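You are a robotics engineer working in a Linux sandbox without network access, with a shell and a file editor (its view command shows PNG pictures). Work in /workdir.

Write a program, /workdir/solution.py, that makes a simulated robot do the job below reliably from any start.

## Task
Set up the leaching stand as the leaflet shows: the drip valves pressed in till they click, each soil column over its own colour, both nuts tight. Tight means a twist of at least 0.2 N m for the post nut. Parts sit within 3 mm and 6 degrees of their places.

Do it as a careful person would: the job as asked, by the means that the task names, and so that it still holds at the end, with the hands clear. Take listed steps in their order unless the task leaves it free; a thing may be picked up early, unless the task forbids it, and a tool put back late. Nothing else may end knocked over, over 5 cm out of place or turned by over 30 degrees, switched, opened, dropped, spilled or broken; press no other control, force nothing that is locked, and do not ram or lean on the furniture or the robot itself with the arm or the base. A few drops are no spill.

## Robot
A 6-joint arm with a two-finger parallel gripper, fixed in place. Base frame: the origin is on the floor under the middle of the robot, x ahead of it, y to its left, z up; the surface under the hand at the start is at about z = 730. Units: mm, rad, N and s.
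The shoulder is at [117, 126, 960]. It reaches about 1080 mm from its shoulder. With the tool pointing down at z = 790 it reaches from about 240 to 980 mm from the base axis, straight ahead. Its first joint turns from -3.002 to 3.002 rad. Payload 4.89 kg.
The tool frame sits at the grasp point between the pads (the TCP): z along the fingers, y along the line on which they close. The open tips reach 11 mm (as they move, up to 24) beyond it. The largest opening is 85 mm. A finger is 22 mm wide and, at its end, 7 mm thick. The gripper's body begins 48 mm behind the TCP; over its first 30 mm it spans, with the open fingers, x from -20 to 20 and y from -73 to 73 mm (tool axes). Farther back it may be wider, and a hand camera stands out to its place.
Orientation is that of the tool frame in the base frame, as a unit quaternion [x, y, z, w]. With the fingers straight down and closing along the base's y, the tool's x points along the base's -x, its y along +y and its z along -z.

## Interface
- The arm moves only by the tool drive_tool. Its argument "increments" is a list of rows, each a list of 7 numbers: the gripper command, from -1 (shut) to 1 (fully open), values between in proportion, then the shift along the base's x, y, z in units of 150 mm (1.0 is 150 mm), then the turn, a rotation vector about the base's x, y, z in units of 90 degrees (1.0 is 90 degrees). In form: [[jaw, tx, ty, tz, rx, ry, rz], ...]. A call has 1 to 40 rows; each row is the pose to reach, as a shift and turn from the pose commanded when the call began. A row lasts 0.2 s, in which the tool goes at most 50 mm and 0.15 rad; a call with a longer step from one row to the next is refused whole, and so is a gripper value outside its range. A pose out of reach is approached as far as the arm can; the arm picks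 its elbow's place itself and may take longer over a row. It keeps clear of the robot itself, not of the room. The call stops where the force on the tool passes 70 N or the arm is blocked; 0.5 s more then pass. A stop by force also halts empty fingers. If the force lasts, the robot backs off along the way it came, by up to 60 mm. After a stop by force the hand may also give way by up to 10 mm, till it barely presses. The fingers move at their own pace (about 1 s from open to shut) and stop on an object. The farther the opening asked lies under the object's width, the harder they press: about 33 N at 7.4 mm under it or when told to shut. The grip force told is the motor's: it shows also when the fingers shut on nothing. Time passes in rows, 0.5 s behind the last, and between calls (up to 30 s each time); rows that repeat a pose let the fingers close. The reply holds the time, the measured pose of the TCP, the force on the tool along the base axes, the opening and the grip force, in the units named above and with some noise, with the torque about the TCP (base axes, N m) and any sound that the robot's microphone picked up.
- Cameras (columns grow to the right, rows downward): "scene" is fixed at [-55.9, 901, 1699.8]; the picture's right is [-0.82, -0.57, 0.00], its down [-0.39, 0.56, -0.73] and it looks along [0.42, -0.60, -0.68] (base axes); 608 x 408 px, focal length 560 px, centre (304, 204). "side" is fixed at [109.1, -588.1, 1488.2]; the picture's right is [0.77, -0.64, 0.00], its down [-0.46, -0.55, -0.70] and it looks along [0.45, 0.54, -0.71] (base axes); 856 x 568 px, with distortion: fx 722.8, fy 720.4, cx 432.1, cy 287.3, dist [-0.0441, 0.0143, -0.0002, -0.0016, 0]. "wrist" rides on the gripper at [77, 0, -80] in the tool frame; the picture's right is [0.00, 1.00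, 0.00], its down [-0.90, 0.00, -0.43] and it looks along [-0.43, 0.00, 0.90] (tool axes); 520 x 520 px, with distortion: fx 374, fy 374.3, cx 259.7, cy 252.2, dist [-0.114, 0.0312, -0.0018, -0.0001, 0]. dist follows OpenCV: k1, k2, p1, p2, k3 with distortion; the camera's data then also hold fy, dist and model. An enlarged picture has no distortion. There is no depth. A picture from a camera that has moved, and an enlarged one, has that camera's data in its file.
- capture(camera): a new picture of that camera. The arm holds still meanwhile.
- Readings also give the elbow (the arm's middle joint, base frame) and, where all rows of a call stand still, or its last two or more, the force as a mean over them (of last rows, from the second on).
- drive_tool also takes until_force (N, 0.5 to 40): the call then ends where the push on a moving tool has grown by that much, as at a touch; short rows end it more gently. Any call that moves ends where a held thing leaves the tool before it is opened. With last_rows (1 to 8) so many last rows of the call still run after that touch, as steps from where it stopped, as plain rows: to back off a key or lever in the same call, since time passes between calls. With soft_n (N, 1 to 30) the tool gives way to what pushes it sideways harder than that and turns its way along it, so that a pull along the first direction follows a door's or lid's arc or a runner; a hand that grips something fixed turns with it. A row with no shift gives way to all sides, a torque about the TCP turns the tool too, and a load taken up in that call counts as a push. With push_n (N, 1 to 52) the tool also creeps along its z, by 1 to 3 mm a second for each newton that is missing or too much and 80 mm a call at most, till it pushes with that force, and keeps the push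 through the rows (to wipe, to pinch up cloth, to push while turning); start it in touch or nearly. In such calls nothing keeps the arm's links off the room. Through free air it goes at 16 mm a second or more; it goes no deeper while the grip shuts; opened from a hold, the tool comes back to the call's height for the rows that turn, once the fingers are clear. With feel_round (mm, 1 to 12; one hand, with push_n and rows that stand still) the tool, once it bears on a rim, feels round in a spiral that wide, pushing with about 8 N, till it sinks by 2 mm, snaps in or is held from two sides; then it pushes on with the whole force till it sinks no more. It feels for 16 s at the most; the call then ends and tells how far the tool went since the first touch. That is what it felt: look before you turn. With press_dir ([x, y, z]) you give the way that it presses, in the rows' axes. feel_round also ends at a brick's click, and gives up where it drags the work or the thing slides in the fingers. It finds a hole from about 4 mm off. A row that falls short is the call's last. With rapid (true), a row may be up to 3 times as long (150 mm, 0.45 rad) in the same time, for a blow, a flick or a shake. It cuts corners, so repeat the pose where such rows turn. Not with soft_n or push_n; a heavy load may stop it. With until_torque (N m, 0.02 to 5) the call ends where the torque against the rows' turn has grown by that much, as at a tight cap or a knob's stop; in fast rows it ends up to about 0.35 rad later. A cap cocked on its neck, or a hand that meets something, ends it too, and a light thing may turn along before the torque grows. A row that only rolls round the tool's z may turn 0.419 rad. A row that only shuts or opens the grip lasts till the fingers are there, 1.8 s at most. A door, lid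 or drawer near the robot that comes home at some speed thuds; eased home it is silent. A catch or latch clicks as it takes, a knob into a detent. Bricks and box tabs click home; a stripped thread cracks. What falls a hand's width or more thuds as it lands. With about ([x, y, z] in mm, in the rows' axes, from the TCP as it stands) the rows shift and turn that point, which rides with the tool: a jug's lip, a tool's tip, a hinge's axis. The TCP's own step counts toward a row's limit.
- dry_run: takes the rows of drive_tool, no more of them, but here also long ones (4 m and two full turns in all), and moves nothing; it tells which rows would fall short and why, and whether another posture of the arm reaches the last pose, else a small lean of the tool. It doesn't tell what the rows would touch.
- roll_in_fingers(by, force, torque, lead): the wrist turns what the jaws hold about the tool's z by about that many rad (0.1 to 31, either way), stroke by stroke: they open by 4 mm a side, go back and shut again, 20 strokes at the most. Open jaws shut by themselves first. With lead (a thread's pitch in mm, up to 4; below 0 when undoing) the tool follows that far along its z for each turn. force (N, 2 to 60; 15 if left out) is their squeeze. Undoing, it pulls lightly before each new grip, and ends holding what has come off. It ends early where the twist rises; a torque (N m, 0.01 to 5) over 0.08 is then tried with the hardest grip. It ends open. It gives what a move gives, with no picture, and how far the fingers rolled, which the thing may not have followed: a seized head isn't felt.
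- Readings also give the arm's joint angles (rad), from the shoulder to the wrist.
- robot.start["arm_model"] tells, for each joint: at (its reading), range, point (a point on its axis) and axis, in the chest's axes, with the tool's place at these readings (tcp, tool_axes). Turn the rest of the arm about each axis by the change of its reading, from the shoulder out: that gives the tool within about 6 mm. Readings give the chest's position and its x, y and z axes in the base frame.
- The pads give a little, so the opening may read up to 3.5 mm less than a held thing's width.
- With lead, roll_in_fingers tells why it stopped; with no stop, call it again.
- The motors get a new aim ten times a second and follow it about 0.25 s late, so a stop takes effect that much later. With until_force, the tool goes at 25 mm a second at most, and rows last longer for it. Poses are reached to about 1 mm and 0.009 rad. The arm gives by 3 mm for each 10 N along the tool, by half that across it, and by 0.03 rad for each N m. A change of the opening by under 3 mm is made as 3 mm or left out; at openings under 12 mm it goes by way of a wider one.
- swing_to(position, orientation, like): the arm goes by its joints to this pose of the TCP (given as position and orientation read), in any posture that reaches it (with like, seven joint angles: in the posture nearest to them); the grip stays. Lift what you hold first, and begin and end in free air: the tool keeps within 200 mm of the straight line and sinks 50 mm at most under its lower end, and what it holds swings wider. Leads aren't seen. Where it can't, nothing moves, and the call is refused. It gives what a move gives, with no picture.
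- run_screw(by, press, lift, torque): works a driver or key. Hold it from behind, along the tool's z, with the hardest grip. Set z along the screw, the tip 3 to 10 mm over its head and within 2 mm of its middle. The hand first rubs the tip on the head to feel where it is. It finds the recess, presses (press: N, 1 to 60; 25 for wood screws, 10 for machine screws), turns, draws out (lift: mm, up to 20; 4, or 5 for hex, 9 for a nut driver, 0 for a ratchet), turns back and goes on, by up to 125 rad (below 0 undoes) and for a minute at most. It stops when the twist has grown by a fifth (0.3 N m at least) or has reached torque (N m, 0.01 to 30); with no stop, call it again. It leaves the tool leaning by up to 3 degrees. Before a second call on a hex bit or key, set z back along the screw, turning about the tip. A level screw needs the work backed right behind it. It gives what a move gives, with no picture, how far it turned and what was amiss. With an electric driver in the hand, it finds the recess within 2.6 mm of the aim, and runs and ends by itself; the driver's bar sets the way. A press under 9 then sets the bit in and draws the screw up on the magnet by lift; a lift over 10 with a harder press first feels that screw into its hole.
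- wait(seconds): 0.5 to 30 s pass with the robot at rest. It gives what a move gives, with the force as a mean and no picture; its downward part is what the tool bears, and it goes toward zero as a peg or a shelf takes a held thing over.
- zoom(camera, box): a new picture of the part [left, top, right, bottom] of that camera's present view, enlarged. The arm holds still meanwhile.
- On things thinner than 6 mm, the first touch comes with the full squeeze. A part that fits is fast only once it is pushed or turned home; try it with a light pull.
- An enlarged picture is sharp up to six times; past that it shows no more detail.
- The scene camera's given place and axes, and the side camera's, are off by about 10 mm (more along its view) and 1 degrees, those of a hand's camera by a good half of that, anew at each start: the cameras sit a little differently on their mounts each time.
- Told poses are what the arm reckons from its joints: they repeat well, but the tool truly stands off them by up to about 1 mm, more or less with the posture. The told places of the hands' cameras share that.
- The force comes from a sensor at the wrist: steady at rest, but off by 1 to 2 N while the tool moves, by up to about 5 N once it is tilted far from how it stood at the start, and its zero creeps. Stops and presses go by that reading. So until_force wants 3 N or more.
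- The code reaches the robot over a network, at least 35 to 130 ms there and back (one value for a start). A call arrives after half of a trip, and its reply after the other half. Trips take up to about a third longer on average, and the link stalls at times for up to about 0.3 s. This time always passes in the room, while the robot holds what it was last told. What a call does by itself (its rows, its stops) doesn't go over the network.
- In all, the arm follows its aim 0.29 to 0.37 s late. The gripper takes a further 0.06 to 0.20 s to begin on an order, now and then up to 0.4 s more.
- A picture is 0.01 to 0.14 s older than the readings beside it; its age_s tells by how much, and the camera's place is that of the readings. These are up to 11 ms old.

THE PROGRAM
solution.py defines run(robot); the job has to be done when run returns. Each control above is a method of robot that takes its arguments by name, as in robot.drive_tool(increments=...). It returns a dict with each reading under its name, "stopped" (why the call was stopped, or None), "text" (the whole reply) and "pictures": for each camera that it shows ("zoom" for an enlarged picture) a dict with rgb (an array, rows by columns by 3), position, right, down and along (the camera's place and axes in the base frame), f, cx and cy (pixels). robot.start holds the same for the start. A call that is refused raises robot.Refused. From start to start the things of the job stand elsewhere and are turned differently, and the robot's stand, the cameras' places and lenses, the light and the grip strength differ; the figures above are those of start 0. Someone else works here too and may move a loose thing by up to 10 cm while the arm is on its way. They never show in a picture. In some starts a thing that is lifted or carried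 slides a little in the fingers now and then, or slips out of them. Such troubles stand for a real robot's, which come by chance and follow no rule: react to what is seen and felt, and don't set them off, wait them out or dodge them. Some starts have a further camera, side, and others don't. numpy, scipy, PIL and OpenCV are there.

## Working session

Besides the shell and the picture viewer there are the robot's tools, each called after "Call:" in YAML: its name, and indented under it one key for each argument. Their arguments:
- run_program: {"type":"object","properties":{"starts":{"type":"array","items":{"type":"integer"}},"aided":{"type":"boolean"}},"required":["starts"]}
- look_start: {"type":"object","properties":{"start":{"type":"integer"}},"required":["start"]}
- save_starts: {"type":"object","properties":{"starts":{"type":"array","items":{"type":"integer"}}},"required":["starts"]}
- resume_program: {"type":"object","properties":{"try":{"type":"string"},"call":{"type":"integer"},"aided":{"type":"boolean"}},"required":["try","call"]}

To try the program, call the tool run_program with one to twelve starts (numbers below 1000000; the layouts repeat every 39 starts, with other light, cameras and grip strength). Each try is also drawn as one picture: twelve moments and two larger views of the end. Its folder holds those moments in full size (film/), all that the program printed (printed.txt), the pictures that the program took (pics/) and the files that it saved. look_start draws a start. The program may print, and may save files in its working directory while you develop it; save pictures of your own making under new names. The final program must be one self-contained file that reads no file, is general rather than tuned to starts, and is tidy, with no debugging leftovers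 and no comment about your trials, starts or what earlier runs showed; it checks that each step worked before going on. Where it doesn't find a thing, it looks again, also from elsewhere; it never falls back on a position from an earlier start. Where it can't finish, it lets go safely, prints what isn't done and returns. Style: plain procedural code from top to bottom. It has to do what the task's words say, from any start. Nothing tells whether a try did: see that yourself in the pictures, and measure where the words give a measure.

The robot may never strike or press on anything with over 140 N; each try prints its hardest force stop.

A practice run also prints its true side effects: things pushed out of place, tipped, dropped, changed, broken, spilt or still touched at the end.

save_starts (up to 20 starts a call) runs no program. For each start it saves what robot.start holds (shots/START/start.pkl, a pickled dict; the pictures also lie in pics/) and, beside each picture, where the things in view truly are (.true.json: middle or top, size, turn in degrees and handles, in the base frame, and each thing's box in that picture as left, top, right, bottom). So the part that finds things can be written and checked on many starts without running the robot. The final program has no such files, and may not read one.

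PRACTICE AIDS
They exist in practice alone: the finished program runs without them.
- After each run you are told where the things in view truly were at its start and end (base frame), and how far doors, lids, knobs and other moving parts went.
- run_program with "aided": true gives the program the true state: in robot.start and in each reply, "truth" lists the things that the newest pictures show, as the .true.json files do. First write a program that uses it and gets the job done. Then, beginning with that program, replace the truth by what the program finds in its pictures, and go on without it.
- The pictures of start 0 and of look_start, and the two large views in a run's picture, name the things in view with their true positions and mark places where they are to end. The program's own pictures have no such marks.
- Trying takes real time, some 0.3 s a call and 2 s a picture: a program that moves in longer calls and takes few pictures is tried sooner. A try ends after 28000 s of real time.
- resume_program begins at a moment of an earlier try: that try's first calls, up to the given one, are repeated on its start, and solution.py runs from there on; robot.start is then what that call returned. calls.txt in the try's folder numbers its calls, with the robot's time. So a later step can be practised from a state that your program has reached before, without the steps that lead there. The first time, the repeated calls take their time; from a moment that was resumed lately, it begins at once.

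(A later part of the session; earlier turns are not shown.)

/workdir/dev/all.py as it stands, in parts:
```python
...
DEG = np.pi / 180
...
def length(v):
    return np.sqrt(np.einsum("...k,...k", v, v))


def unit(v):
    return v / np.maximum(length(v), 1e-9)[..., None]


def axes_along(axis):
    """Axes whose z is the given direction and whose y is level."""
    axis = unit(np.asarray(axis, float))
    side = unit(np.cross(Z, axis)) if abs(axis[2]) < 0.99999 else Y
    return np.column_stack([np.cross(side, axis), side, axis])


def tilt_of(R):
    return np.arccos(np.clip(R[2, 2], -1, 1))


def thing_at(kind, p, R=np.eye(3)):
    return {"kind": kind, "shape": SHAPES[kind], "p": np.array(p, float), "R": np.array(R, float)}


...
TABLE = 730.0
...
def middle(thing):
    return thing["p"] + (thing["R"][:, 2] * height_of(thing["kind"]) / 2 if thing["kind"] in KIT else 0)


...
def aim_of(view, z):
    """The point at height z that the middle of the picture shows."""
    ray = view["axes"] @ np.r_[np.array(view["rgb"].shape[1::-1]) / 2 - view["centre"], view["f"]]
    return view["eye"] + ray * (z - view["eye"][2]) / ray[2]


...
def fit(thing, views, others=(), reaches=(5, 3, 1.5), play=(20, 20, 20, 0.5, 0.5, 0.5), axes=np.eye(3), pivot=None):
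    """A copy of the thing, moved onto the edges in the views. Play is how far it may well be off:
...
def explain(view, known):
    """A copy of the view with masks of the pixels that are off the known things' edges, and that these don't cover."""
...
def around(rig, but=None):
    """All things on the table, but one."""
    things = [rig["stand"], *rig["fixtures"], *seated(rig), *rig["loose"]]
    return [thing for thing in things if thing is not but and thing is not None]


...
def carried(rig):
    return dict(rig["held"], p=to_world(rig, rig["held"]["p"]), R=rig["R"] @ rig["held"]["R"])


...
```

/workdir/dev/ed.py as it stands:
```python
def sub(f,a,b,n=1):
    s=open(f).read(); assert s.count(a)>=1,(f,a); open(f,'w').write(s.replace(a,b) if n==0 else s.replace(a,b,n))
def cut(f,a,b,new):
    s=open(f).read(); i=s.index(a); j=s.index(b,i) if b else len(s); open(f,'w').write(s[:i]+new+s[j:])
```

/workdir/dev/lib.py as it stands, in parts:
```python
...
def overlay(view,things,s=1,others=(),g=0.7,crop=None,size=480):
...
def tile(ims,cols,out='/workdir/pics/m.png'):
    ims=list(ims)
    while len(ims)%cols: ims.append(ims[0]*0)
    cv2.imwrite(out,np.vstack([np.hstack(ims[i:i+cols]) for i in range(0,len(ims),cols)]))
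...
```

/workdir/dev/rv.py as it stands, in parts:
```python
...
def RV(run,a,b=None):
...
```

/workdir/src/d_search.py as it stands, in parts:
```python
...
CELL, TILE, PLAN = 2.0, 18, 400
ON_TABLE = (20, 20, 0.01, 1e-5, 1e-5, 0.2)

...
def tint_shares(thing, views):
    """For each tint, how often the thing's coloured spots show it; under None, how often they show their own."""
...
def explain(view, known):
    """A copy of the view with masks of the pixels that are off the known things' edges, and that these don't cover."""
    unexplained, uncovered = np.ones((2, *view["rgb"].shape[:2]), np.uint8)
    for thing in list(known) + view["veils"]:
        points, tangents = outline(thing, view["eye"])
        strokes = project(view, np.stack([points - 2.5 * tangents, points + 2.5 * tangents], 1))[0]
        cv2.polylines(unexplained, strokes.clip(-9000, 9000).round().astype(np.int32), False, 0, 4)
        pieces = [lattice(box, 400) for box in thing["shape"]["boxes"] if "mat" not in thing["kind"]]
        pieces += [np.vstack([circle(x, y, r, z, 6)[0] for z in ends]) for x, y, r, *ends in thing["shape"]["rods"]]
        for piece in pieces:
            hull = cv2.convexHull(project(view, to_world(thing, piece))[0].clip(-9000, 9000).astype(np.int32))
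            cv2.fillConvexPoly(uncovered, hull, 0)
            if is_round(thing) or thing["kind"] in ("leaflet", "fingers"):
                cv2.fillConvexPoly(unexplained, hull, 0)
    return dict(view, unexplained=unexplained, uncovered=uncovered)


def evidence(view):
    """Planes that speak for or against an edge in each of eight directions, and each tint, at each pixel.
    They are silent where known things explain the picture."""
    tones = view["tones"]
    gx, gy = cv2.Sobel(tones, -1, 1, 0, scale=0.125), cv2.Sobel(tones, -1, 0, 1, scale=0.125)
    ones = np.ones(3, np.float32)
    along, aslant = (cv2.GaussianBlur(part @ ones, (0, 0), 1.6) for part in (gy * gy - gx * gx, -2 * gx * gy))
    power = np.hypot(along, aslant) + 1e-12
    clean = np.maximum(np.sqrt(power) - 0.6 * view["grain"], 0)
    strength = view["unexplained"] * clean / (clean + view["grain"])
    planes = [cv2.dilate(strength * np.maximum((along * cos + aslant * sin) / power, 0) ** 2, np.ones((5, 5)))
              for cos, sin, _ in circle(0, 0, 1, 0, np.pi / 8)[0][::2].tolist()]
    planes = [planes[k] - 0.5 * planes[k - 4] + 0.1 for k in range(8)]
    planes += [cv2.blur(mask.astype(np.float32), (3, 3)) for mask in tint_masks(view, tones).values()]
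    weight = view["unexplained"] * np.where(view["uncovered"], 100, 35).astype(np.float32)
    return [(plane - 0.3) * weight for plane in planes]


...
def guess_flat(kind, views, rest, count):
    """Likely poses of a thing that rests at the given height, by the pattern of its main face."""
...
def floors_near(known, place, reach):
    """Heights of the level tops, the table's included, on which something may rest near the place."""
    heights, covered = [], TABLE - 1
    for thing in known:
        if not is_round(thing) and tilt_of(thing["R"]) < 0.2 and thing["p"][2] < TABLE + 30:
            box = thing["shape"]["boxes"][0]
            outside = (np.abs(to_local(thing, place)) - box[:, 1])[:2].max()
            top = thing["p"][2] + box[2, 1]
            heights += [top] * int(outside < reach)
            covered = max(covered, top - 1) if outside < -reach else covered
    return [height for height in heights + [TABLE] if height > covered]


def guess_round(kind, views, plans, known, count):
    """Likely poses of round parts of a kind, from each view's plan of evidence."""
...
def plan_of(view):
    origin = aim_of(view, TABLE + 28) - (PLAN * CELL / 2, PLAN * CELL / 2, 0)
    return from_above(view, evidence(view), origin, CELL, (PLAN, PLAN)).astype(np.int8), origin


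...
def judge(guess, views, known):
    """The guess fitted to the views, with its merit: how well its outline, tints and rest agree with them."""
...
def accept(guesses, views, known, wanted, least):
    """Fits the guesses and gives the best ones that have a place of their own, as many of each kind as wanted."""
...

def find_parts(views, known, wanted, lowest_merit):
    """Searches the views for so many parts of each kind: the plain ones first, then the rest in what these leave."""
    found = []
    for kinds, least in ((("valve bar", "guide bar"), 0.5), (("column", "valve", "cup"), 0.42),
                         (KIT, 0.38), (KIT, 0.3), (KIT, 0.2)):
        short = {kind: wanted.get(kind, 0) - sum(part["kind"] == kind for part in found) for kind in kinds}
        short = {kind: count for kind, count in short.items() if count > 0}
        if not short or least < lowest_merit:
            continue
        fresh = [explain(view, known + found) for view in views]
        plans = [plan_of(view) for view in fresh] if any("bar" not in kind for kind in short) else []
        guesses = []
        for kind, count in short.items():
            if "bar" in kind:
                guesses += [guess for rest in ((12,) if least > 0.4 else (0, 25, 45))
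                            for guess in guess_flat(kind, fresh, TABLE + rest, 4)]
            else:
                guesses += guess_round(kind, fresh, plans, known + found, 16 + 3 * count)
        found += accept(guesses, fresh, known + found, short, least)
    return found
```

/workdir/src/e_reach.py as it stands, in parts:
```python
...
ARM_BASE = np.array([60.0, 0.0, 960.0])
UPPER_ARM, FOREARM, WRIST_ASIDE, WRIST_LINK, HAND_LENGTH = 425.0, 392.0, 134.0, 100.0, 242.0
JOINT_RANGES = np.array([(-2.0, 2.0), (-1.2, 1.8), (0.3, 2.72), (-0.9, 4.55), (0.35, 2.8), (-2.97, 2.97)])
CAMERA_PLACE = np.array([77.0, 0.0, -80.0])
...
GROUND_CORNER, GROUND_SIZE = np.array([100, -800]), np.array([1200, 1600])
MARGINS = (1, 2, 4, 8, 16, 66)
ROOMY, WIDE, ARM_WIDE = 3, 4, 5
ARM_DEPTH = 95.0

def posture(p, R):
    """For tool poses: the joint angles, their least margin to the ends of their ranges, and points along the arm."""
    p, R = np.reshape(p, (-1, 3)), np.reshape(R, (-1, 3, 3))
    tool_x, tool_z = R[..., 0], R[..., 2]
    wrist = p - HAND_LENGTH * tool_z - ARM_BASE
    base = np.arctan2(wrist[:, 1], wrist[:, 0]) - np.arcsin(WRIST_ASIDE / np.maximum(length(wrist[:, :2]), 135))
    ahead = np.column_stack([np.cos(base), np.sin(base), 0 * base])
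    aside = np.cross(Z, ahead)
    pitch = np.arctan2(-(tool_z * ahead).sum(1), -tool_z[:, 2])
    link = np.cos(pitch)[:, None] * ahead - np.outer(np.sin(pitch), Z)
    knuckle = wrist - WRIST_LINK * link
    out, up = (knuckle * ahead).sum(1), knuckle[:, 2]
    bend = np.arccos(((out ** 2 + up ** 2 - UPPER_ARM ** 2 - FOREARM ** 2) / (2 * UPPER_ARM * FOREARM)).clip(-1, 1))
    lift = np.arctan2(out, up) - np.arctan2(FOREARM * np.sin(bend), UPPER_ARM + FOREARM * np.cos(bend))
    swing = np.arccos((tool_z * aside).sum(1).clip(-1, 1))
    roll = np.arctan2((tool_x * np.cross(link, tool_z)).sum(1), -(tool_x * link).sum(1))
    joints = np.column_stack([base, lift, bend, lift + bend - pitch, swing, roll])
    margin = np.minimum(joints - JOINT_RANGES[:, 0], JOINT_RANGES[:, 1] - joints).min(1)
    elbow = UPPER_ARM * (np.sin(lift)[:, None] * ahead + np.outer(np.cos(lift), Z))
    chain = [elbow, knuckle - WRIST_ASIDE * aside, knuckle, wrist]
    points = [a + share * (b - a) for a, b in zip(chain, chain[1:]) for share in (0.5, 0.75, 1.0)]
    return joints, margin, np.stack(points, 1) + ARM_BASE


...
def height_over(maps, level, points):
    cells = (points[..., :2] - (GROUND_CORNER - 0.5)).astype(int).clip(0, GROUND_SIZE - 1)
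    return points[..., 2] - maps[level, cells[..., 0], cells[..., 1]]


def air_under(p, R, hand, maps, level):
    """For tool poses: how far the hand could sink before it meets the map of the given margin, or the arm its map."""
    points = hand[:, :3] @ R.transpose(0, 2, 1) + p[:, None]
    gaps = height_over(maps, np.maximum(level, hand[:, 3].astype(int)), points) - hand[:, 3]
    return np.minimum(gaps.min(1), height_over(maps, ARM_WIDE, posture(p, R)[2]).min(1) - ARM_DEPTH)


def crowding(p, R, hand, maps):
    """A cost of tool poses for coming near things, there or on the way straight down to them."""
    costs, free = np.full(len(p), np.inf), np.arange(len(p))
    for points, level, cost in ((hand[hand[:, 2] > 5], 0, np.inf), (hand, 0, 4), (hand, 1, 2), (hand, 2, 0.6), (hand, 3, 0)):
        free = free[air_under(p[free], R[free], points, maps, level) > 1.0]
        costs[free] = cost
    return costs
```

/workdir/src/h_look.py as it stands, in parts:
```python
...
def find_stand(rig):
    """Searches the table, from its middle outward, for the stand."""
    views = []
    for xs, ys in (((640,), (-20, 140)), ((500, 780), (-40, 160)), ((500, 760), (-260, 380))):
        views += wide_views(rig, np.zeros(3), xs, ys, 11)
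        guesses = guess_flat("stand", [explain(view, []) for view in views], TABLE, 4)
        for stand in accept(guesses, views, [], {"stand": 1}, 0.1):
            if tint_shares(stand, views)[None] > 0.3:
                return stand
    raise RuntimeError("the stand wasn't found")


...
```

```bash
cd /workdir/dev && cat > t19.py <<'EOF'
from rv import *
V=RV('018_start20',134,146); rig=V[-1]['rig']; known=around(rig)
F=[explain(v,known) for v in V]; J=[]
for dx,yaw in product((-3,0,3),(-.1,-.2,-.3)):
    a=unit(np.array([yaw,-1,0.05])); g=thing_at('vial',np.array([513+dx,54,766])-a*27.5,axes_along(a)); j=fit(g,F,known,(2.5,1.5)); J.append(j)
j=max(J,key=lambda j:j['support']); print([round(k['support'],2) for k in J],middle(j),j['R'][:,2])
ims=[overlay(v,[j],others=known,crop=(middle(j),50),size=320,g=1) for v in V]
for run,n in (('018_start102',179),('018_start102',189),('018_start20',230),('018_start48',143)):
    v=RV(run,n)[0]; c=carried(v['rig']); ims.append(overlay(v,[c],others=around(v['rig']),crop=(middle(c),50),size=320,g=1))
    print(v['rig']['p'],[round(fit(c,[v],around(v['rig']),r,(4,py,4,.01,.15,.005),v['rig']['R'])['support'],2) for r in ((4,2.5,1.5,1),(1.5,1)) for py in (2,.1)])
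tile(ims,4)
EOF
python t19.py
```

```text
[np.float64(0.28), np.float64(0.29), np.float64(0.28), np.float64(0.21), np.float64(0.24), np.float64(0.22), np.float64(0.15), np.float64(0.14), np.float64(0.14)] [510.45  52.9  765.07] [-0.21 -0.96  0.17]
[567.9 -21.3 811.8] [np.float64(0.29), np.float64(0.28), np.float64(0.29), np.float64(0.28)]
[568.  -21.1 791.2] [np.float64(0.25), np.float64(0.23), np.float64(0.25), np.float64(0.22)]
[477.1  25.2 791. ] [np.float64(0.26), np.float64(0.25), np.float64(0.25), np.float64(0.25)]
[621.1 102.3 790.5] [np.float64(0.21), np.float64(0.22), np.float64(0.21), np.float64(0.22)]
```

View /workdir/pics/m.png

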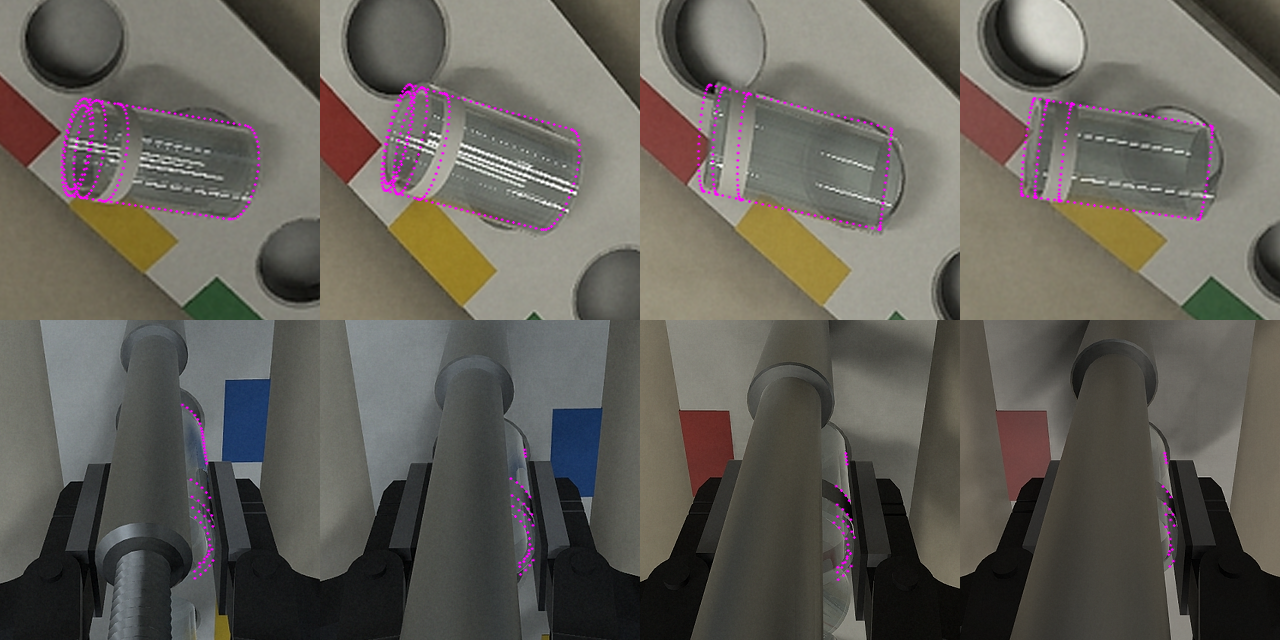

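```bash
cd /workdir && python - <<'EOF'
exec(open('dev/ed.py').read())
D='src/d_search.py'
sub(D,'''for box in thing["shape"]["boxes"] if "mat" not in thing["kind"]]''','''for box in thing["shape"]["boxes"] if thing["kind"] not in GROUNDS]''')
sub(D,'ON_TABLE = ','GROUNDS = ("stand", "holder mat", "rail mat")\nON_TABLE = ')
sub(D,'def evidence(view):','''def without_long_edges(view):
    """A copy of an explained view in which straight edges, longer than any round part, count as explained too."""
    shade = (view["tones"][..., 0] / view["grain"]).astype(np.float32)
    slopes = [cv2.Sobel(shade, -1, *order).clip(-9000, 9000).astype(np.int16) for order in ((1, 0), (0, 1))]
    least = int(100 * view["f"] / length(aim_of(view, TABLE) - view["eye"]))
    lines = cv2.HoughLinesP(cv2.Canny(*slopes, 12, 24), 1, DEG / 3, least // 2, None, least, 4)
    strokes = [] if lines is None else lines.reshape(-1, 2, 2)
    return dict(view, unexplained=cv2.polylines(view["unexplained"].copy(), strokes, False, 0, 4))


def evidence(view):''')
sub(D,' and tilt_of(thing["R"]) < 0.2 and thing["p"][2] < TABLE + 30:',' and tilt_of(thing["R"]) < 0.2:')
cut(D,'def find_parts',None,'''def find_parts(views, known, wanted, lowest_merit):
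    """Searches the views for so many parts of each kind: the plain ones first, then the rest in what these leave."""
    found, bars, rounds = [], ("valve bar", "guide bar"), ("column", "valve", "cup", "nut", "vial")
    for kinds, least in ((bars, 0.5), (rounds[:3], 0.42), (bars, 0.35), (rounds, 0.38), (rounds, 0.3), (rounds, 0.2)):
        short = {kind: wanted.get(kind, 0) - sum(part["kind"] == kind for part in found) for kind in kinds}
        short = {kind: count for kind, count in short.items() if count > 0}
        if not short or least < lowest_merit:
            continue
        fresh = [explain(view, known + found) for view in views]
        if kinds is bars:
            guesses = [guess_flat(kind, fresh, TABLE + rest, 4)
                       for kind in short for rest in ((12,) if least > 0.4 else (0, 25, 45, 70, 105))]
        else:
            fresh = [without_long_edges(view) for view in fresh]
            plans = [plan_of(view) for view in fresh]
            guesses = [guess_round(kind, fresh, plans, known + found, 16 + 3 * count) for kind, count in short.items()]
        found += accept(sum(guesses, []), fresh, known + found, short, least)
    return found


''')
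E='src/e_reach.py'
sub(E,'MARGINS = (1, 2, 4, 8, 16, 66)\nROOMY, WIDE, ARM_WIDE = 3, 4, 5\nARM_DEPTH = 95.0','MARGINS = (1, 2, 4, 8, 16, 64)\nROOMY, WIDE, ARM_WIDE = 3, 4, 5')
sub(E,'.min(1) - ARM_DEPTH)','.min(1) - MARGINS[ARM_WIDE])')
sub(E,'    return joints, margin, np.stack(points, 1) + ARM_BASE','    return joints, margin, np.stack(points + [knuckle - WRIST_CAP * link], 1) + ARM_BASE')
sub(E,'WRIST_LINK, HAND_LENGTH = 425.0, 392.0, 134.0, 100.0, 242.0','WRIST_LINK, WRIST_CAP, HAND_LENGTH = 425.0, 392.0, 134.0, 100.0, 35.0, 242.0')
cut(E,'def crowding',None,'''def crowding(p, R, hand, maps):
    """A cost of tool poses for coming near things, there or on the way straight down to them,
    and for things that hide the fingertips from the camera."""
    costs, free, tips = np.full(len(p), np.inf), np.arange(len(p)), hand[hand[:, 2] > 5]
    for points, level, cost in ((tips, 0, np.inf), (hand, 0, 4), (hand, 1, 2), (hand, 2, 0.6), (hand, 3, 0)):
        free = free[air_under(p[free], R[free], points, maps, level) > 1.0]
        costs[free] = cost
    sight = np.linspace(20 * Z, CAMERA_PLACE, 10)[3:-1] @ R.transpose(0, 2, 1) + p[:, None]
    return costs + 0.8 * (height_over(maps, ROOMY, sight).min(1) < 0)


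''')
H='src/h_look.py'
sub(H,'''        for stand in accept(guesses, views, [], {"stand": 1}, 0.1):
            if tint_shares(stand, views)[None] > 0.3:
                return stand
''','''        stand = max((judge(guess, views, []) for guess in guesses), key=lambda thing: tint_shares(thing, views)[None])
        if stand["merit"] > 0.1 and tint_shares(stand, views)[None] > 0.3:
            return stand
''')
EOF
cd dev; cat > t19.py <<'EOF'
from rv import *
V=RV('018_start20',134,146); rig=V[-1]['rig']; known=around(rig)
F=[without_long_edges(explain(v,known)) for v in V]
tile([cv2.resize((v['rgb'][...,::-1]*(0.4+0.6*v['unexplained'][...,None])).astype(np.uint8),(400,400)) for v in F[::3]+F[2:3]],3)
for g in guess_round('vial',F,[plan_of(v) for v in F],known,19)[:8]:
    j=judge(g,F,known); print(int(g['score']),middle(g),g['R'][:,2],'%.2f %.2f'%(j['merit'],j['support']))
EOF
python t19.py; cat t7.py | head -30
```

```text
1197 [423.06 302.05 745.  ] [-1.  0.  0.] 0.08 0.23
1155 [423.06 298.05 753.  ] [-1.  0.  0.] 0.05 0.36
1151 [325.06  56.05 745.  ] [1. 0. 0.] 0.31 0.39
1123 [325.06  92.05 745.  ] [1. 0. 0.] 0.15 0.35
1100 [335.06 192.05 745.  ] [-0.1  -0.99  0.  ] 0.06 0.41
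1098 [327.06 154.05 745.  ] [1. 0. 0.] 0.29 0.37
1071 [325.06  12.05 745.  ] [1. 0. 0.] 0.30 0.38
1018 [ 649.06 -107.95  765.49] [-0. -0. -1.] 0.02 0.09
from t6 import *
for s in map(int,sys.argv[1:]):
    st,err,V,F,C=load(s); known=fixed(s,st,V)[:4]; msg='%d fx %.2f %d |'%(s,min(t['merit'] for t in known[1:]),spin_of(known[3]['R'])[2]/DEG)
    t0=time.time(); A=find_parts(V,known,KIT)
    for k in KIT:
        a=[t for t in A if t['kind']==k]
        msg+=' %.2f'%min([t['merit'] for t in a]+[1])
        if len(a)<KIT[k]: msg+=' SHORT'+k
        if k in('column','cup','vial'): msg+=''.join(' BAD(%s %s %d)'%(k,middle(t).astype(int),tilt_of(t['R'])/DEG) for t in a if not istrue(t,s))
    print(msg,int(time.time()-t0),len({t.get('colour') for t in A})-1,flush=True)
    pickle.dump([{k:v for k,v in t.items() if k!='shape'} for t in known+A],open(f'/workdir/data/known{s}.pkl','wb'))
```

View /workdir/pics/m.png

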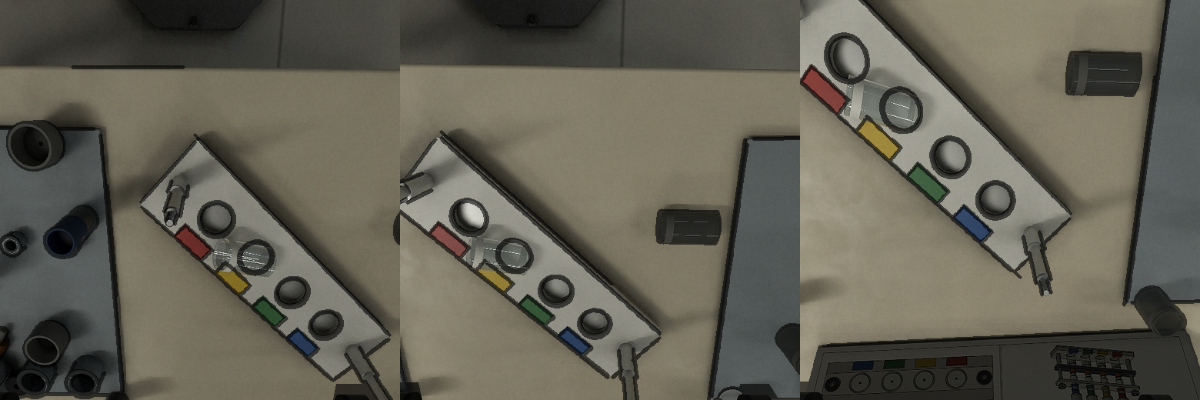

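```bash
cd /workdir && python - <<'EOF'
exec(open('dev/ed.py').read())
D='src/d_search.py'
cut(D,'    shade = (view["tones"]','def evidence','''    lines = cv2.createLineSegmentDetector(cv2.LSD_REFINE_NONE).detect((40 * view["tones"][..., 0]).astype(np.uint8))[0]
    ends = np.reshape([] if lines is None else lines, (-1, 2, 2))
    long = length(ends[:, 0] - ends[:, 1]) > 90 * view["f"] / length(aim_of(view, TABLE) - view["eye"])
    return dict(view, unexplained=cv2.polylines(view["unexplained"].copy(), ends[long].astype(np.int32), False, 0, 8))


''')
EOF
cd dev; cat > t19.py <<'EOF'
from rv import *
print(cv2.__version__)
V=RV('018_start20',134,146); rig=V[-1]['rig']; known=around(rig)
F=[without_long_edges(explain(v,known)) for v in V]
tile([cv2.resize((v['rgb'][...,::-1]*(0.4+0.6*v['unexplained'][...,None])).astype(np.uint8),(400,400)) for v in F[::3]+F[2:3]],3)
for k,g in enumerate(guess_round('vial',F,[plan_of(v) for v in F],known,150)):
    j=judge(g,F,known)
    if k<3 or j['merit']>.2 or length(middle(g)-(511,53,766))<15: print(k,int(g['score']),middle(g).round(),g['R'][:,2],'%.2f %.2f'%(j['merit'],j['support']))
EOF
python t19.py | head -30
```

```text
4.12.0
0 1194 [423. 302. 745.] [-1.  0.  0.] 0.08 0.23
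1 1151 [423. 298. 753.] [-1.  0.  0.] 0.10 0.31
2 1100 [335. 192. 745.] [-0.1  -0.99  0.  ] 0.06 0.41
12 907 [517. 244. 754.] [-0.1   0.92  0.37] 0.25 0.25
15 880 [507.  54. 776.] [-0.1  -0.92  0.37] 0.48 0.48
18 864 [327.  56. 745.] [1. 0. 0.] 0.22 0.30
23 797 [447. 242. 754.] [-0.1   0.92  0.37] 0.24 0.29
29 769 [327.  86. 745.] [1. 0. 0.] 0.21 0.27
39 726 [511.  62. 767.] [0.1  0.99 0.  ] 0.27 0.33
```

```bash
cd /workdir && ls -la . src dev | head -100 && wc -l src/*.py
```

```text
.:
total 132
drwxr-xr-x 10 agent agent  4096 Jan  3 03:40 .
drwxr-xr-x 22 root  root   4096 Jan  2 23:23 ..
drwxr-xr-x  2 agent agent  4096 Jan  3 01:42 data
drwxr-xr-x  2 agent agent  4096 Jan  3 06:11 dev
drwxr-xr-x  2 agent agent  4096 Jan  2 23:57 pics
drwxr-xr-x 55 agent agent  4096 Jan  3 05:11 runs
drwxr-xr-x 28 agent agent  4096 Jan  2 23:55 shots
-rw-r--r--  1 agent agent 86915 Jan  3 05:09 solution.py
drwxr-xr-x  2 agent agent  4096 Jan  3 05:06 src
drwxr-xr-x  2 agent agent  4096 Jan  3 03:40 src_old
drwxr-xr-x  3 agent agent  4096 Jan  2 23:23 start0

dev:
total 264
drwxr-xr-x  2 agent agent  4096 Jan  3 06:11 .
drwxr-xr-x 10 agent agent  4096 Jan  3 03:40 ..
-rw-r--r--  1 agent agent 82605 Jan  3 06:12 all.py
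-rw-r--r--  1 agent agent  3832 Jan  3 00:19 base.py
-rw-r--r--  1 agent agent   377 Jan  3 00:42 cache.py
-rw-r--r--  1 agent agent  6362 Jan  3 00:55 cal.pkl
-rw-r--r--  1 agent agent  5283 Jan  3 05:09 dbg.py
-rw-r--r--  1 agent agent  2245 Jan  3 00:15 e1.py
-rw-r--r--  1 agent agent  1156 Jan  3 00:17 e2.py
-rw-r--r--  1 agent agent  1096 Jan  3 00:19 e3.py
-rw-r--r--  1 agent agent  2094 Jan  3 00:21 e4.py
-rw-r--r--  1 agent agent  1539 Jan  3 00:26 e5.py
-rw-r--r--  1 agent agent   258 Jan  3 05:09 ed.py
-rw-r--r--  1 agent agent  1836 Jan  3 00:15 exp_common.py
-rw-r--r--  1 agent agent  5455 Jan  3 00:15 exp_data.py
-rw-r--r--  1 agent agent  2745 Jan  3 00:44 lib.py
-rwxr-xr-x  1 agent agent   240 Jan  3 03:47 mk.sh
-rw-r--r--  1 agent agent   824 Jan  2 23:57 mont.py
-rw-r--r--  1 agent agent  1039 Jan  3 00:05 ortho.py
-rw-r--r--  1 agent agent   197 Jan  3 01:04 par.sh
-rw-r--r--  1 agent agent  1648 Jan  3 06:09 rv.py
-rw-r--r--  1 agent agent  3065 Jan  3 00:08 t1.py
-rw-r--r--  1 agent agent  1352 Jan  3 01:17 t10.py
-rw-r--r--  1 agent agent   890 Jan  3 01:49 t11.py
-rw-r--r--  1 agent agent   593 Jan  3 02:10 t12.py
-rw-r--r--  1 agent agent  1650 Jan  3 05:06 t13.py
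-rw-r--r--  1 agent agent   644 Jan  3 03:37 t14.py
-rw-r--r--  1 agent agent   654 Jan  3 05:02 t15.py
-rw-r--r--  1 agent agent   569 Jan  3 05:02 t16.py
-rw-r--r--  1 agent agent   775 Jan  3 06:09 t17.py
-rw-r--r--  1 agent agent   756 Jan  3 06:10 t18.py
-rw-r--r--  1 agent agent   548 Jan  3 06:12 t19.py
-rw-r--r--  1 agent agent  1366 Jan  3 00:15 t2.py
-rw-r--r--  1 agent agent  1313 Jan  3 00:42 t3.py
-rw-r--r--  1 agent agent  2124 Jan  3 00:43 t4.py
-rw-r--r--  1 agent agent   821 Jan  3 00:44 t5.py
-rw-r--r--  1 agent agent  1708 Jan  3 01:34 t6.py
-rw-r--r--  1 agent agent   739 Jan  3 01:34 t7.py
-rw-r--r--  1 agent agent   527 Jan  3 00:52 t8.py
-rw-r--r--  1 agent agent  1976 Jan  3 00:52 t9.py
-rwxr-xr-x  1 agent agent   526 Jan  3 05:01 tr.sh
-rw-r--r--  1 agent agent   596 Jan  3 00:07 tri.py
-rw-r--r--  1 agent agent   256 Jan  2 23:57 truth.py

src:
total 108
drwxr-xr-x  2 agent agent  4096 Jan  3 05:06 .
drwxr-xr-x 10 agent agent  4096 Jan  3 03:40 ..
-rw-r--r--  1 agent agent  3829 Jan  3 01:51 a_shapes.py
-rw-r--r--  1 agent agent  5485 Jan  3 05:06 b_kit.py
-rw-r--r--  1 agent agent 10378 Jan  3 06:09 c_fit.py
-rw-r--r--  1 agent agent 17280 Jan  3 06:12 d_search.py
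-rw-r--r--  1 agent agent  7550 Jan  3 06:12 e_reach.py
-rw-r--r--  1 agent agent 10002 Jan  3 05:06 f_plan.py
-rw-r--r--  1 agent agent  5392 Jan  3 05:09 g_move.py
-rw-r--r--  1 agent agent  8764 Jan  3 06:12 h_look.py
-rw-r--r--  1 agent agent 13925 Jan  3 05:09 i_job.py
   95 src/a_shapes.py
  112 src/b_kit.py
  203 src/c_fit.py
  301 src/d_search.py
  137 src/e_reach.py
  173 src/f_plan.py
  124 src/g_move.py
  178 src/h_look.py
  312 src/i_job.py
 1635 total
```

```bash
cd /workdir && cat src/i_job.py
```

```text
# ---------------------------------------------------------------- handling parts

def holding(rig):
    return rig["held"] is not None and abs(rig["width"] - grip_width(rig["held"]["kind"]) + 1) < 3.5


def withdraw(rig):
    """Lifts the empty hand straight up, clear of all things, and opens it."""
    rig["held"] = None
    air = air_under(rig["p"][None], rig["R"][None], loaded_hand(rig), skyline(rig), ROOMY)[0]
    move(rig, rig["p"] + max(10 - air, 1) * Z, step=15)
    rig["opening"] = 85


def let_go(rig, opening):
    set_grip(rig, opening)
    withdraw(rig)


def between_pads(rig, part):
    """The part in the tool's axes, as the shutting pads centre and square it."""
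    axes = rig["R"].T @ part["R"]
    along = unit(axes[:, 2] * (1, 0, 1))
    across = Y if axes[1, 1] > 0 else -Y
    centre = to_local(rig, middle(part)) * (1, 0, 1)
    return dict(part, p=centre - along * height_of(part["kind"]) / 2,
                R=np.column_stack([np.cross(across, along), across, along]))


def still_there(rig, part):
    """Whether a look from where the hand is bears out the part's pose, as far as the part isn't hidden."""
    view, others = look(rig, middle(part), 60 if is_round(part) else 150), neighbours(around(rig), part, 70)
    if len(outline(part, view["eye"], others + view["veils"])[0]) < 0.4 * len(outline(part, view["eye"])[0]):
        return True
    seen = fit(part, [view], others, (3, 1.5), (3, 3, 0.05, 0.002, 0.002, 0.1))
    return seen["support"] > 0.22 and length(middle(seen) - middle(part)) < 3


def pick(rig, part, grasp):
    """Takes up a part and tells whether the hand holds it; if not, looks what has become of it."""
    p, R = grasp["p"], grasp["R"]
    rig["opening"] = grasp["opening"]
    if travel(rig, p, R):
        top = to_world(part, skin(part["kind"]))[:, 2].max()
        above = np.r_[p[:2], min(max(top + 38, p[2] + 15), rig["p"][2])]
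        if settle(rig, above, R) and still_there(rig, part) and lower(rig, p, 6) < 3:
            rig["held"] = dict(between_pads(rig, part), taken_at=(part["p"], part["R"]), failed=[])
            set_grip(rig, 0)
            if holding(rig):
                forget(rig, part)
                move(rig, rig["p"] + 25 * Z, step=6)
                return True
    part["failed"] = [*part.get("failed", ()), (p, R)]
    let_go(rig, grasp["opening"])
    search_near(rig, part["p"])
    return False


def look_at_load(rig):
    """Measures how the held part sits in the fingers; a small change of its distance is beyond one picture.
    Gives the view, trued up sideways by that part."""
    part = carried(rig)
    view = look(rig, (middle(part) + part["p"]) / 2, 65 if is_round(part) else 150)
    play = (4, 2, 4, 0.01, 0.02 if part["kind"] == "nut" else 0.15, 0.005)
    fits = [fit(dict(part, p=part["p"] + rig["R"] @ (x, 0, z)), [view], around(rig), (4, 2.5, 1.5, 1), play, rig["R"])
            for x, z in product((0, -5, 5), (0, -5, 5, 10))]
    best = max(fits, key=lambda thing: thing["support"] - 0.006 * length(thing["p"] - part["p"]))
    if best["support"] > 0.2:
        shift, sight = middle(best) - middle(part), unit(middle(part) - view["eye"])
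        best["p"] = best["p"] - (length(shift) < 3) * (shift @ sight) * sight
        view["eye"] = view["eye"] - (shift @ rig["R"][:, 1]) * rig["R"][:, 1]
        rig["held"] = between_pads(rig, best)
    return dict(view, veils=view["veils"] + [carried(rig)])


def suited(rig, release, shift=0):
    """The release, with the tool pose that it takes as the held part now sits."""
    goal = dict(release["goal"], p=release["goal"]["p"] + shift)
    R = spin(np.cross(release["R"] @ rig["held"]["R"][:, 2], goal["R"][:, 2])) @ release["R"]
    return dict(release, goal=goal, p=goal["p"] - R @ rig["held"]["p"], R=R)


def bring(rig, goals):
    """Carries the held part to above the best of the goals, and gives the release."""
    maps = relief(around(rig))
    for _ in range(3):
        release = best_release(to_local(rig["held"], 0 * Z), rig["held"]["R"].T, goals, maps)
        if release["cost"] == np.inf or not travel(rig, release["p"], release["R"]) or not holding(rig):
            return None
        move(rig, rig["p"], rest=1)
        look_at_load(rig)
        if length(suited(rig, release)["p"] - release["p"]) < 4:
            break
    return suited(rig, release)


def put_down(rig):
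    """Sets the held part down on free ground, or else where it was taken from."""
    kind = rig["held"]["kind"]
    goals = resting_places(kind, mats_of(rig), relief(around(rig)))
    release = bring(rig, goals + [dict(thing_at(kind, *rig["held"]["taken_at"]), cost=30)])
    if release:
        settle(rig, release["p"] + 15 * Z, release["R"])
    if holding(rig):
        lower(rig, np.r_[rig["p"][:2], release["p"][2] - 8 if release else TABLE], 4)
        rig["loose"].append(carried(rig))
    let_go(rig, grip_width(kind) + 12)


def insert(rig, release):
    """Aims the held part at its seat by one picture of both and lowers it, feeling for the hole where it meets
    the rim. Tells whether it is seen to be in."""
    kind, things = rig["held"]["kind"], around(rig)
    hover = (SEATS[kind][1] - SEATS[kind][2] + 7) * Z
    if not settle(rig, release["p"] + hover, release["R"]):
        return False
    view, seat = look_at_load(rig), release["goal"]["p"]
    host = min((thing for thing in things if thing["kind"] == HOSTS[kind]), key=lambda thing: length(thing["p"] - seat))
    seen = fit(host, [view], [thing for thing in things if thing is not host], (3.5, 2, 1.2),
               (2, 2, 1e-3, 1e-6, 1e-6, 1e-6), axes_along(seat + hover - view["eye"]))
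    release = suited(rig, release, (seen["p"] - host["p"]) * (kind in GRIPS))
    p, R = release["p"], release["R"]
    if seen["support"] < 0.18 or not settle(rig, p + hover, R):
        return False
    short = lower(rig, p - 2 * Z, 5) - 2
    if short > 1.5 and holding(rig):
        move(rig, rig["p"], rest=2, push_n=8, feel_round=4, press_dir=[0, 0, -1])
        short = lower(rig, np.r_[rig["p"][:2], p[2] - 2], 6) - 2
    if short > 2.5 or not holding(rig):
        return False
    look_at_load(rig)
    return length(carried(rig)["p"] - release["goal"]["p"]) < 6 and tilt_of(carried(rig)["R"]) < 8 * DEG


def push(rig, part, stroke):
    rig["opening"] = stroke["opening"]
    p, R = stroke["p"], stroke["R"]
    if travel(rig, p, R) and settle(rig, p + 40 * Z, R) and lower(rig, p, 5) < 4:
        move(rig, rig["p"] + (STROKE + 4) * stroke["way"], step=1.5, until_force=3.5)
        move(rig, rig["p"] - 3 * stroke["way"])
    withdraw(rig)
    part["failed"] = [*part.get("failed", ()), (p, R)]
    search_near(rig, part["p"])


def shift_aside(rig, part):
    """Moves a part to free ground, where it lies handier; tells whether there was a way to try it."""
    maps = relief(around(rig, part))
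    plan = plan_move(part, resting_places(part["kind"], mats_of(rig), maps), maps)
    if plan["cost"] < np.inf and pick(rig, part, plan["grasp"]):
        put_down(rig)
    return plan["cost"] < np.inf


def make_room(rig, part):
    """For a part that can't go straight to its seat: moves it, pushes it out, or moves away what hinders either."""
    if shift_aside(rig, part):
        return
    fixed = [rig["stand"], *rig["fixtures"], *seated(rig)]
    ideal = next(grasps(part, relief(fixed)), None) or plan_push(part, fixed)
    stroke = plan_push(part, around(rig, part))
    if ideal["cost"] < np.inf and ("way" not in ideal or stroke["cost"] > ideal["cost"] + 2.5):
        needed = np.vstack([to_world(ideal, hand_points(ideal["opening"], 10)[:, :3]),
                            to_world(part, skin(part["kind"])) + STROKE * ideal.get("way", 0)])
        for other in sorted(neighbours(rig["loose"], part, 110), key=lambda other: distance_to(other, needed).min())[:3]:
            other = confirm(rig, other, close_views(rig, other, 80)) if is_round(other) else None
            if other and shift_aside(rig, other):
                return
    if stroke["cost"] < np.inf:
        push(rig, part, stroke)


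def hand_over(rig, kind, x, height):
    """Takes the hand to above a seat; gives the best upright tool pose at the given height over it."""
    release = best_release(height * Z, DOWN, [seat_of(rig["stand"], kind, x)], relief(around(rig)))
    arrived = release["cost"] < np.inf and travel(rig, release["p"], release["R"])
    return release["p"] if arrived and settle(rig, release["p"] + 22 * Z, release["R"]) else None


def press_valve(rig, x):
    """Presses a valve down with the shut fingertips till it clicks; tells whether it is home."""
    rig["opening"] = 0
    p = hand_over(rig, "valve", x, height_of("valve") + tip_reach(0))
    if p is None:
        return False
    unloaded = rig["force"][2]
    clicked = "heard" in move(rig, p - 2 * Z, step=2, until_force=6)["text"]
    for _ in range(25):
        if rig["force"][2] - unloaded > (12 if clicked else 54) or not -2.5 < rig["p"][2] - p[2] < 13:
            break
        clicked |= "heard" in move(rig, rig["p"] - 1.5 * Z, rest=2)["text"]
    return abs(rig["p"][2] - p[2]) < (2.5 if clicked else 1.5)


def tighten_nut(rig, x):
    """Runs a nut down its post till the twist is reached; tells whether it was."""
    rig["opening"] = grip_width("nut") + 14
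    p = hand_over(rig, "nut", x, tip_reach(grip_width("nut")) + 4)
    if p is None or lower(rig, p + 4.5 * Z, 6) > 3:
        return False
    for _ in range(5):
        reply = note(rig, rig["robot"].roll_in_fingers(by=31, force=15, torque=0.35, lead=1))
        if reply["stopped"] or rig["p"][2] < p[2] - 3:
            break
    return "torque" in (reply["stopped"] or "")


def finish_seat(rig, kind, x):
    """Presses or tightens a part that was left on its seat, and looks whether it sits there. If so, it is booked as
    fitted; if not, it counts as loose again."""
    for _ in range(3):
        fast = press_valve(rig, x) if kind == "valve" else tighten_nut(rig, x) if kind == "nut" else True
        withdraw(rig)
        part = look_at_seat(rig, kind, x)
        if not part or length((part["p"] - seat_of(rig["stand"], kind, x)["p"])[:2]) > 2.5:
            relocate_stand(rig)
            part = look_at_seat(rig, kind, x)
        if not part:
            search_near(rig, seat_of(rig["stand"], kind, x)["p"])
            return
        off = middle(part) - middle(seat_of(rig["stand"], kind, x))
        if length(off[:2]) > 3 or tilt_of(part["R"]) > 6 * DEG:
            break
        if fast and off[2] < 2:
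            rig["filled"].append((kind, x))
            return
    rig["loose"].append(part)


# ---------------------------------------------------------------- the job

STEPS = (("vial", STATIONS), ("valve bar", (0.0,)), ("valve", STATIONS), ("guide bar", (0.0,)), ("nut", POSTS),
         ("column", STATIONS), ("cup", STATIONS))


def seats_for(rig, part, places):
    if part["kind"] == "column":
        places = [x for x in places if COLOURS[STATIONS.index(x)] == part.get("colour")]
    return [seat_of(rig["stand"], part["kind"], x, SEATS[part["kind"]][2]) for x in places]


def plan_for(rig, part, places):
    return plan_move(part, seats_for(rig, part, places), relief(around(rig, part)))


def deliver(rig, places):
    """Puts the held part into one of the empty places. Failing that it is set down, or searched for if it fell."""
    for attempt in range(4):
        release = bring(rig, seats_for(rig, rig["held"], places)) if holding(rig) else None
        if not release:
            break
        if insert(rig, release):
            let_go(rig, release["opening"])
            finish_seat(rig, release["goal"]["kind"], release["goal"]["station"])
            return
        if holding(rig) and attempt % 2 == 0:
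            relocate_stand(rig)
    if holding(rig):
        put_down(rig)
    else:
        withdraw(rig)
        search_near(rig, rig["p"])


def fit_one(rig, kind, places):
    """One attempt to bring a part of the kind to one of the empty places."""
    parts = [part for part in rig["loose"] if part["kind"] == kind]
    if not parts:
        taken = [x for x in places if look_at_seat(rig, kind, x)]
        return finish_seat(rig, kind, taken[0]) if taken else survey(rig)
    guess = min(parts, key=lambda part: plan_for(rig, part, places)["cost"])
    part = confirm(rig, guess, close_views(rig, guess, 80 if is_round(guess) else 160))
    if not part:
        return search_near(rig, guess["p"])
    plan = plan_for(rig, part, places)
    if plan["cost"] == np.inf:
        make_room(rig, part)
    elif pick(rig, part, plan["grasp"]):
        deliver(rig, places)


def assemble(rig):
    measure_stand(rig)
    survey(rig)
    if len(rig["fixtures"]) < 3:
        survey(rig)
    if len(rig["fixtures"]) < 3:
        raise RuntimeError("the leaflet or a mat wasn't found")
    for kind, places in STEPS:
        rig["due"] = [(kind, x) for x in places]
        for _ in range(10 + 5 * len(places)):
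            empty = [x for x in places if (kind, x) not in rig["filled"]]
            if empty and rig["surveys"] < 8:
                fit_one(rig, kind, empty)
        if any((kind, x) not in rig["filled"] for x in places):
            raise RuntimeError(f"a {kind} couldn't be found or fitted")


def run(robot):
    rig = {"robot": robot, "opening": 85, "error": np.zeros(6), "white": np.array([5.1, 0, 0]), "stand": None,
           "fixtures": [], "loose": [], "due": [], "filled": [], "held": None, "surveys": 0}
    note(rig, robot.start)
    try:
        assemble(rig)
        print("The stand is set up.")
    except (RuntimeError, robot.Refused) as trouble:
        undone = [kind for kind, places in STEPS for x in places if (kind, x) not in rig["filled"]]
        print(f"Stopped: {trouble}. Not fitted: {', '.join(undone)}.")
        if holding(rig):
            put_down(rig)
    withdraw(rig)
    travel(rig, np.array([400.0, 0.0, 1080.0]), DOWN)
```

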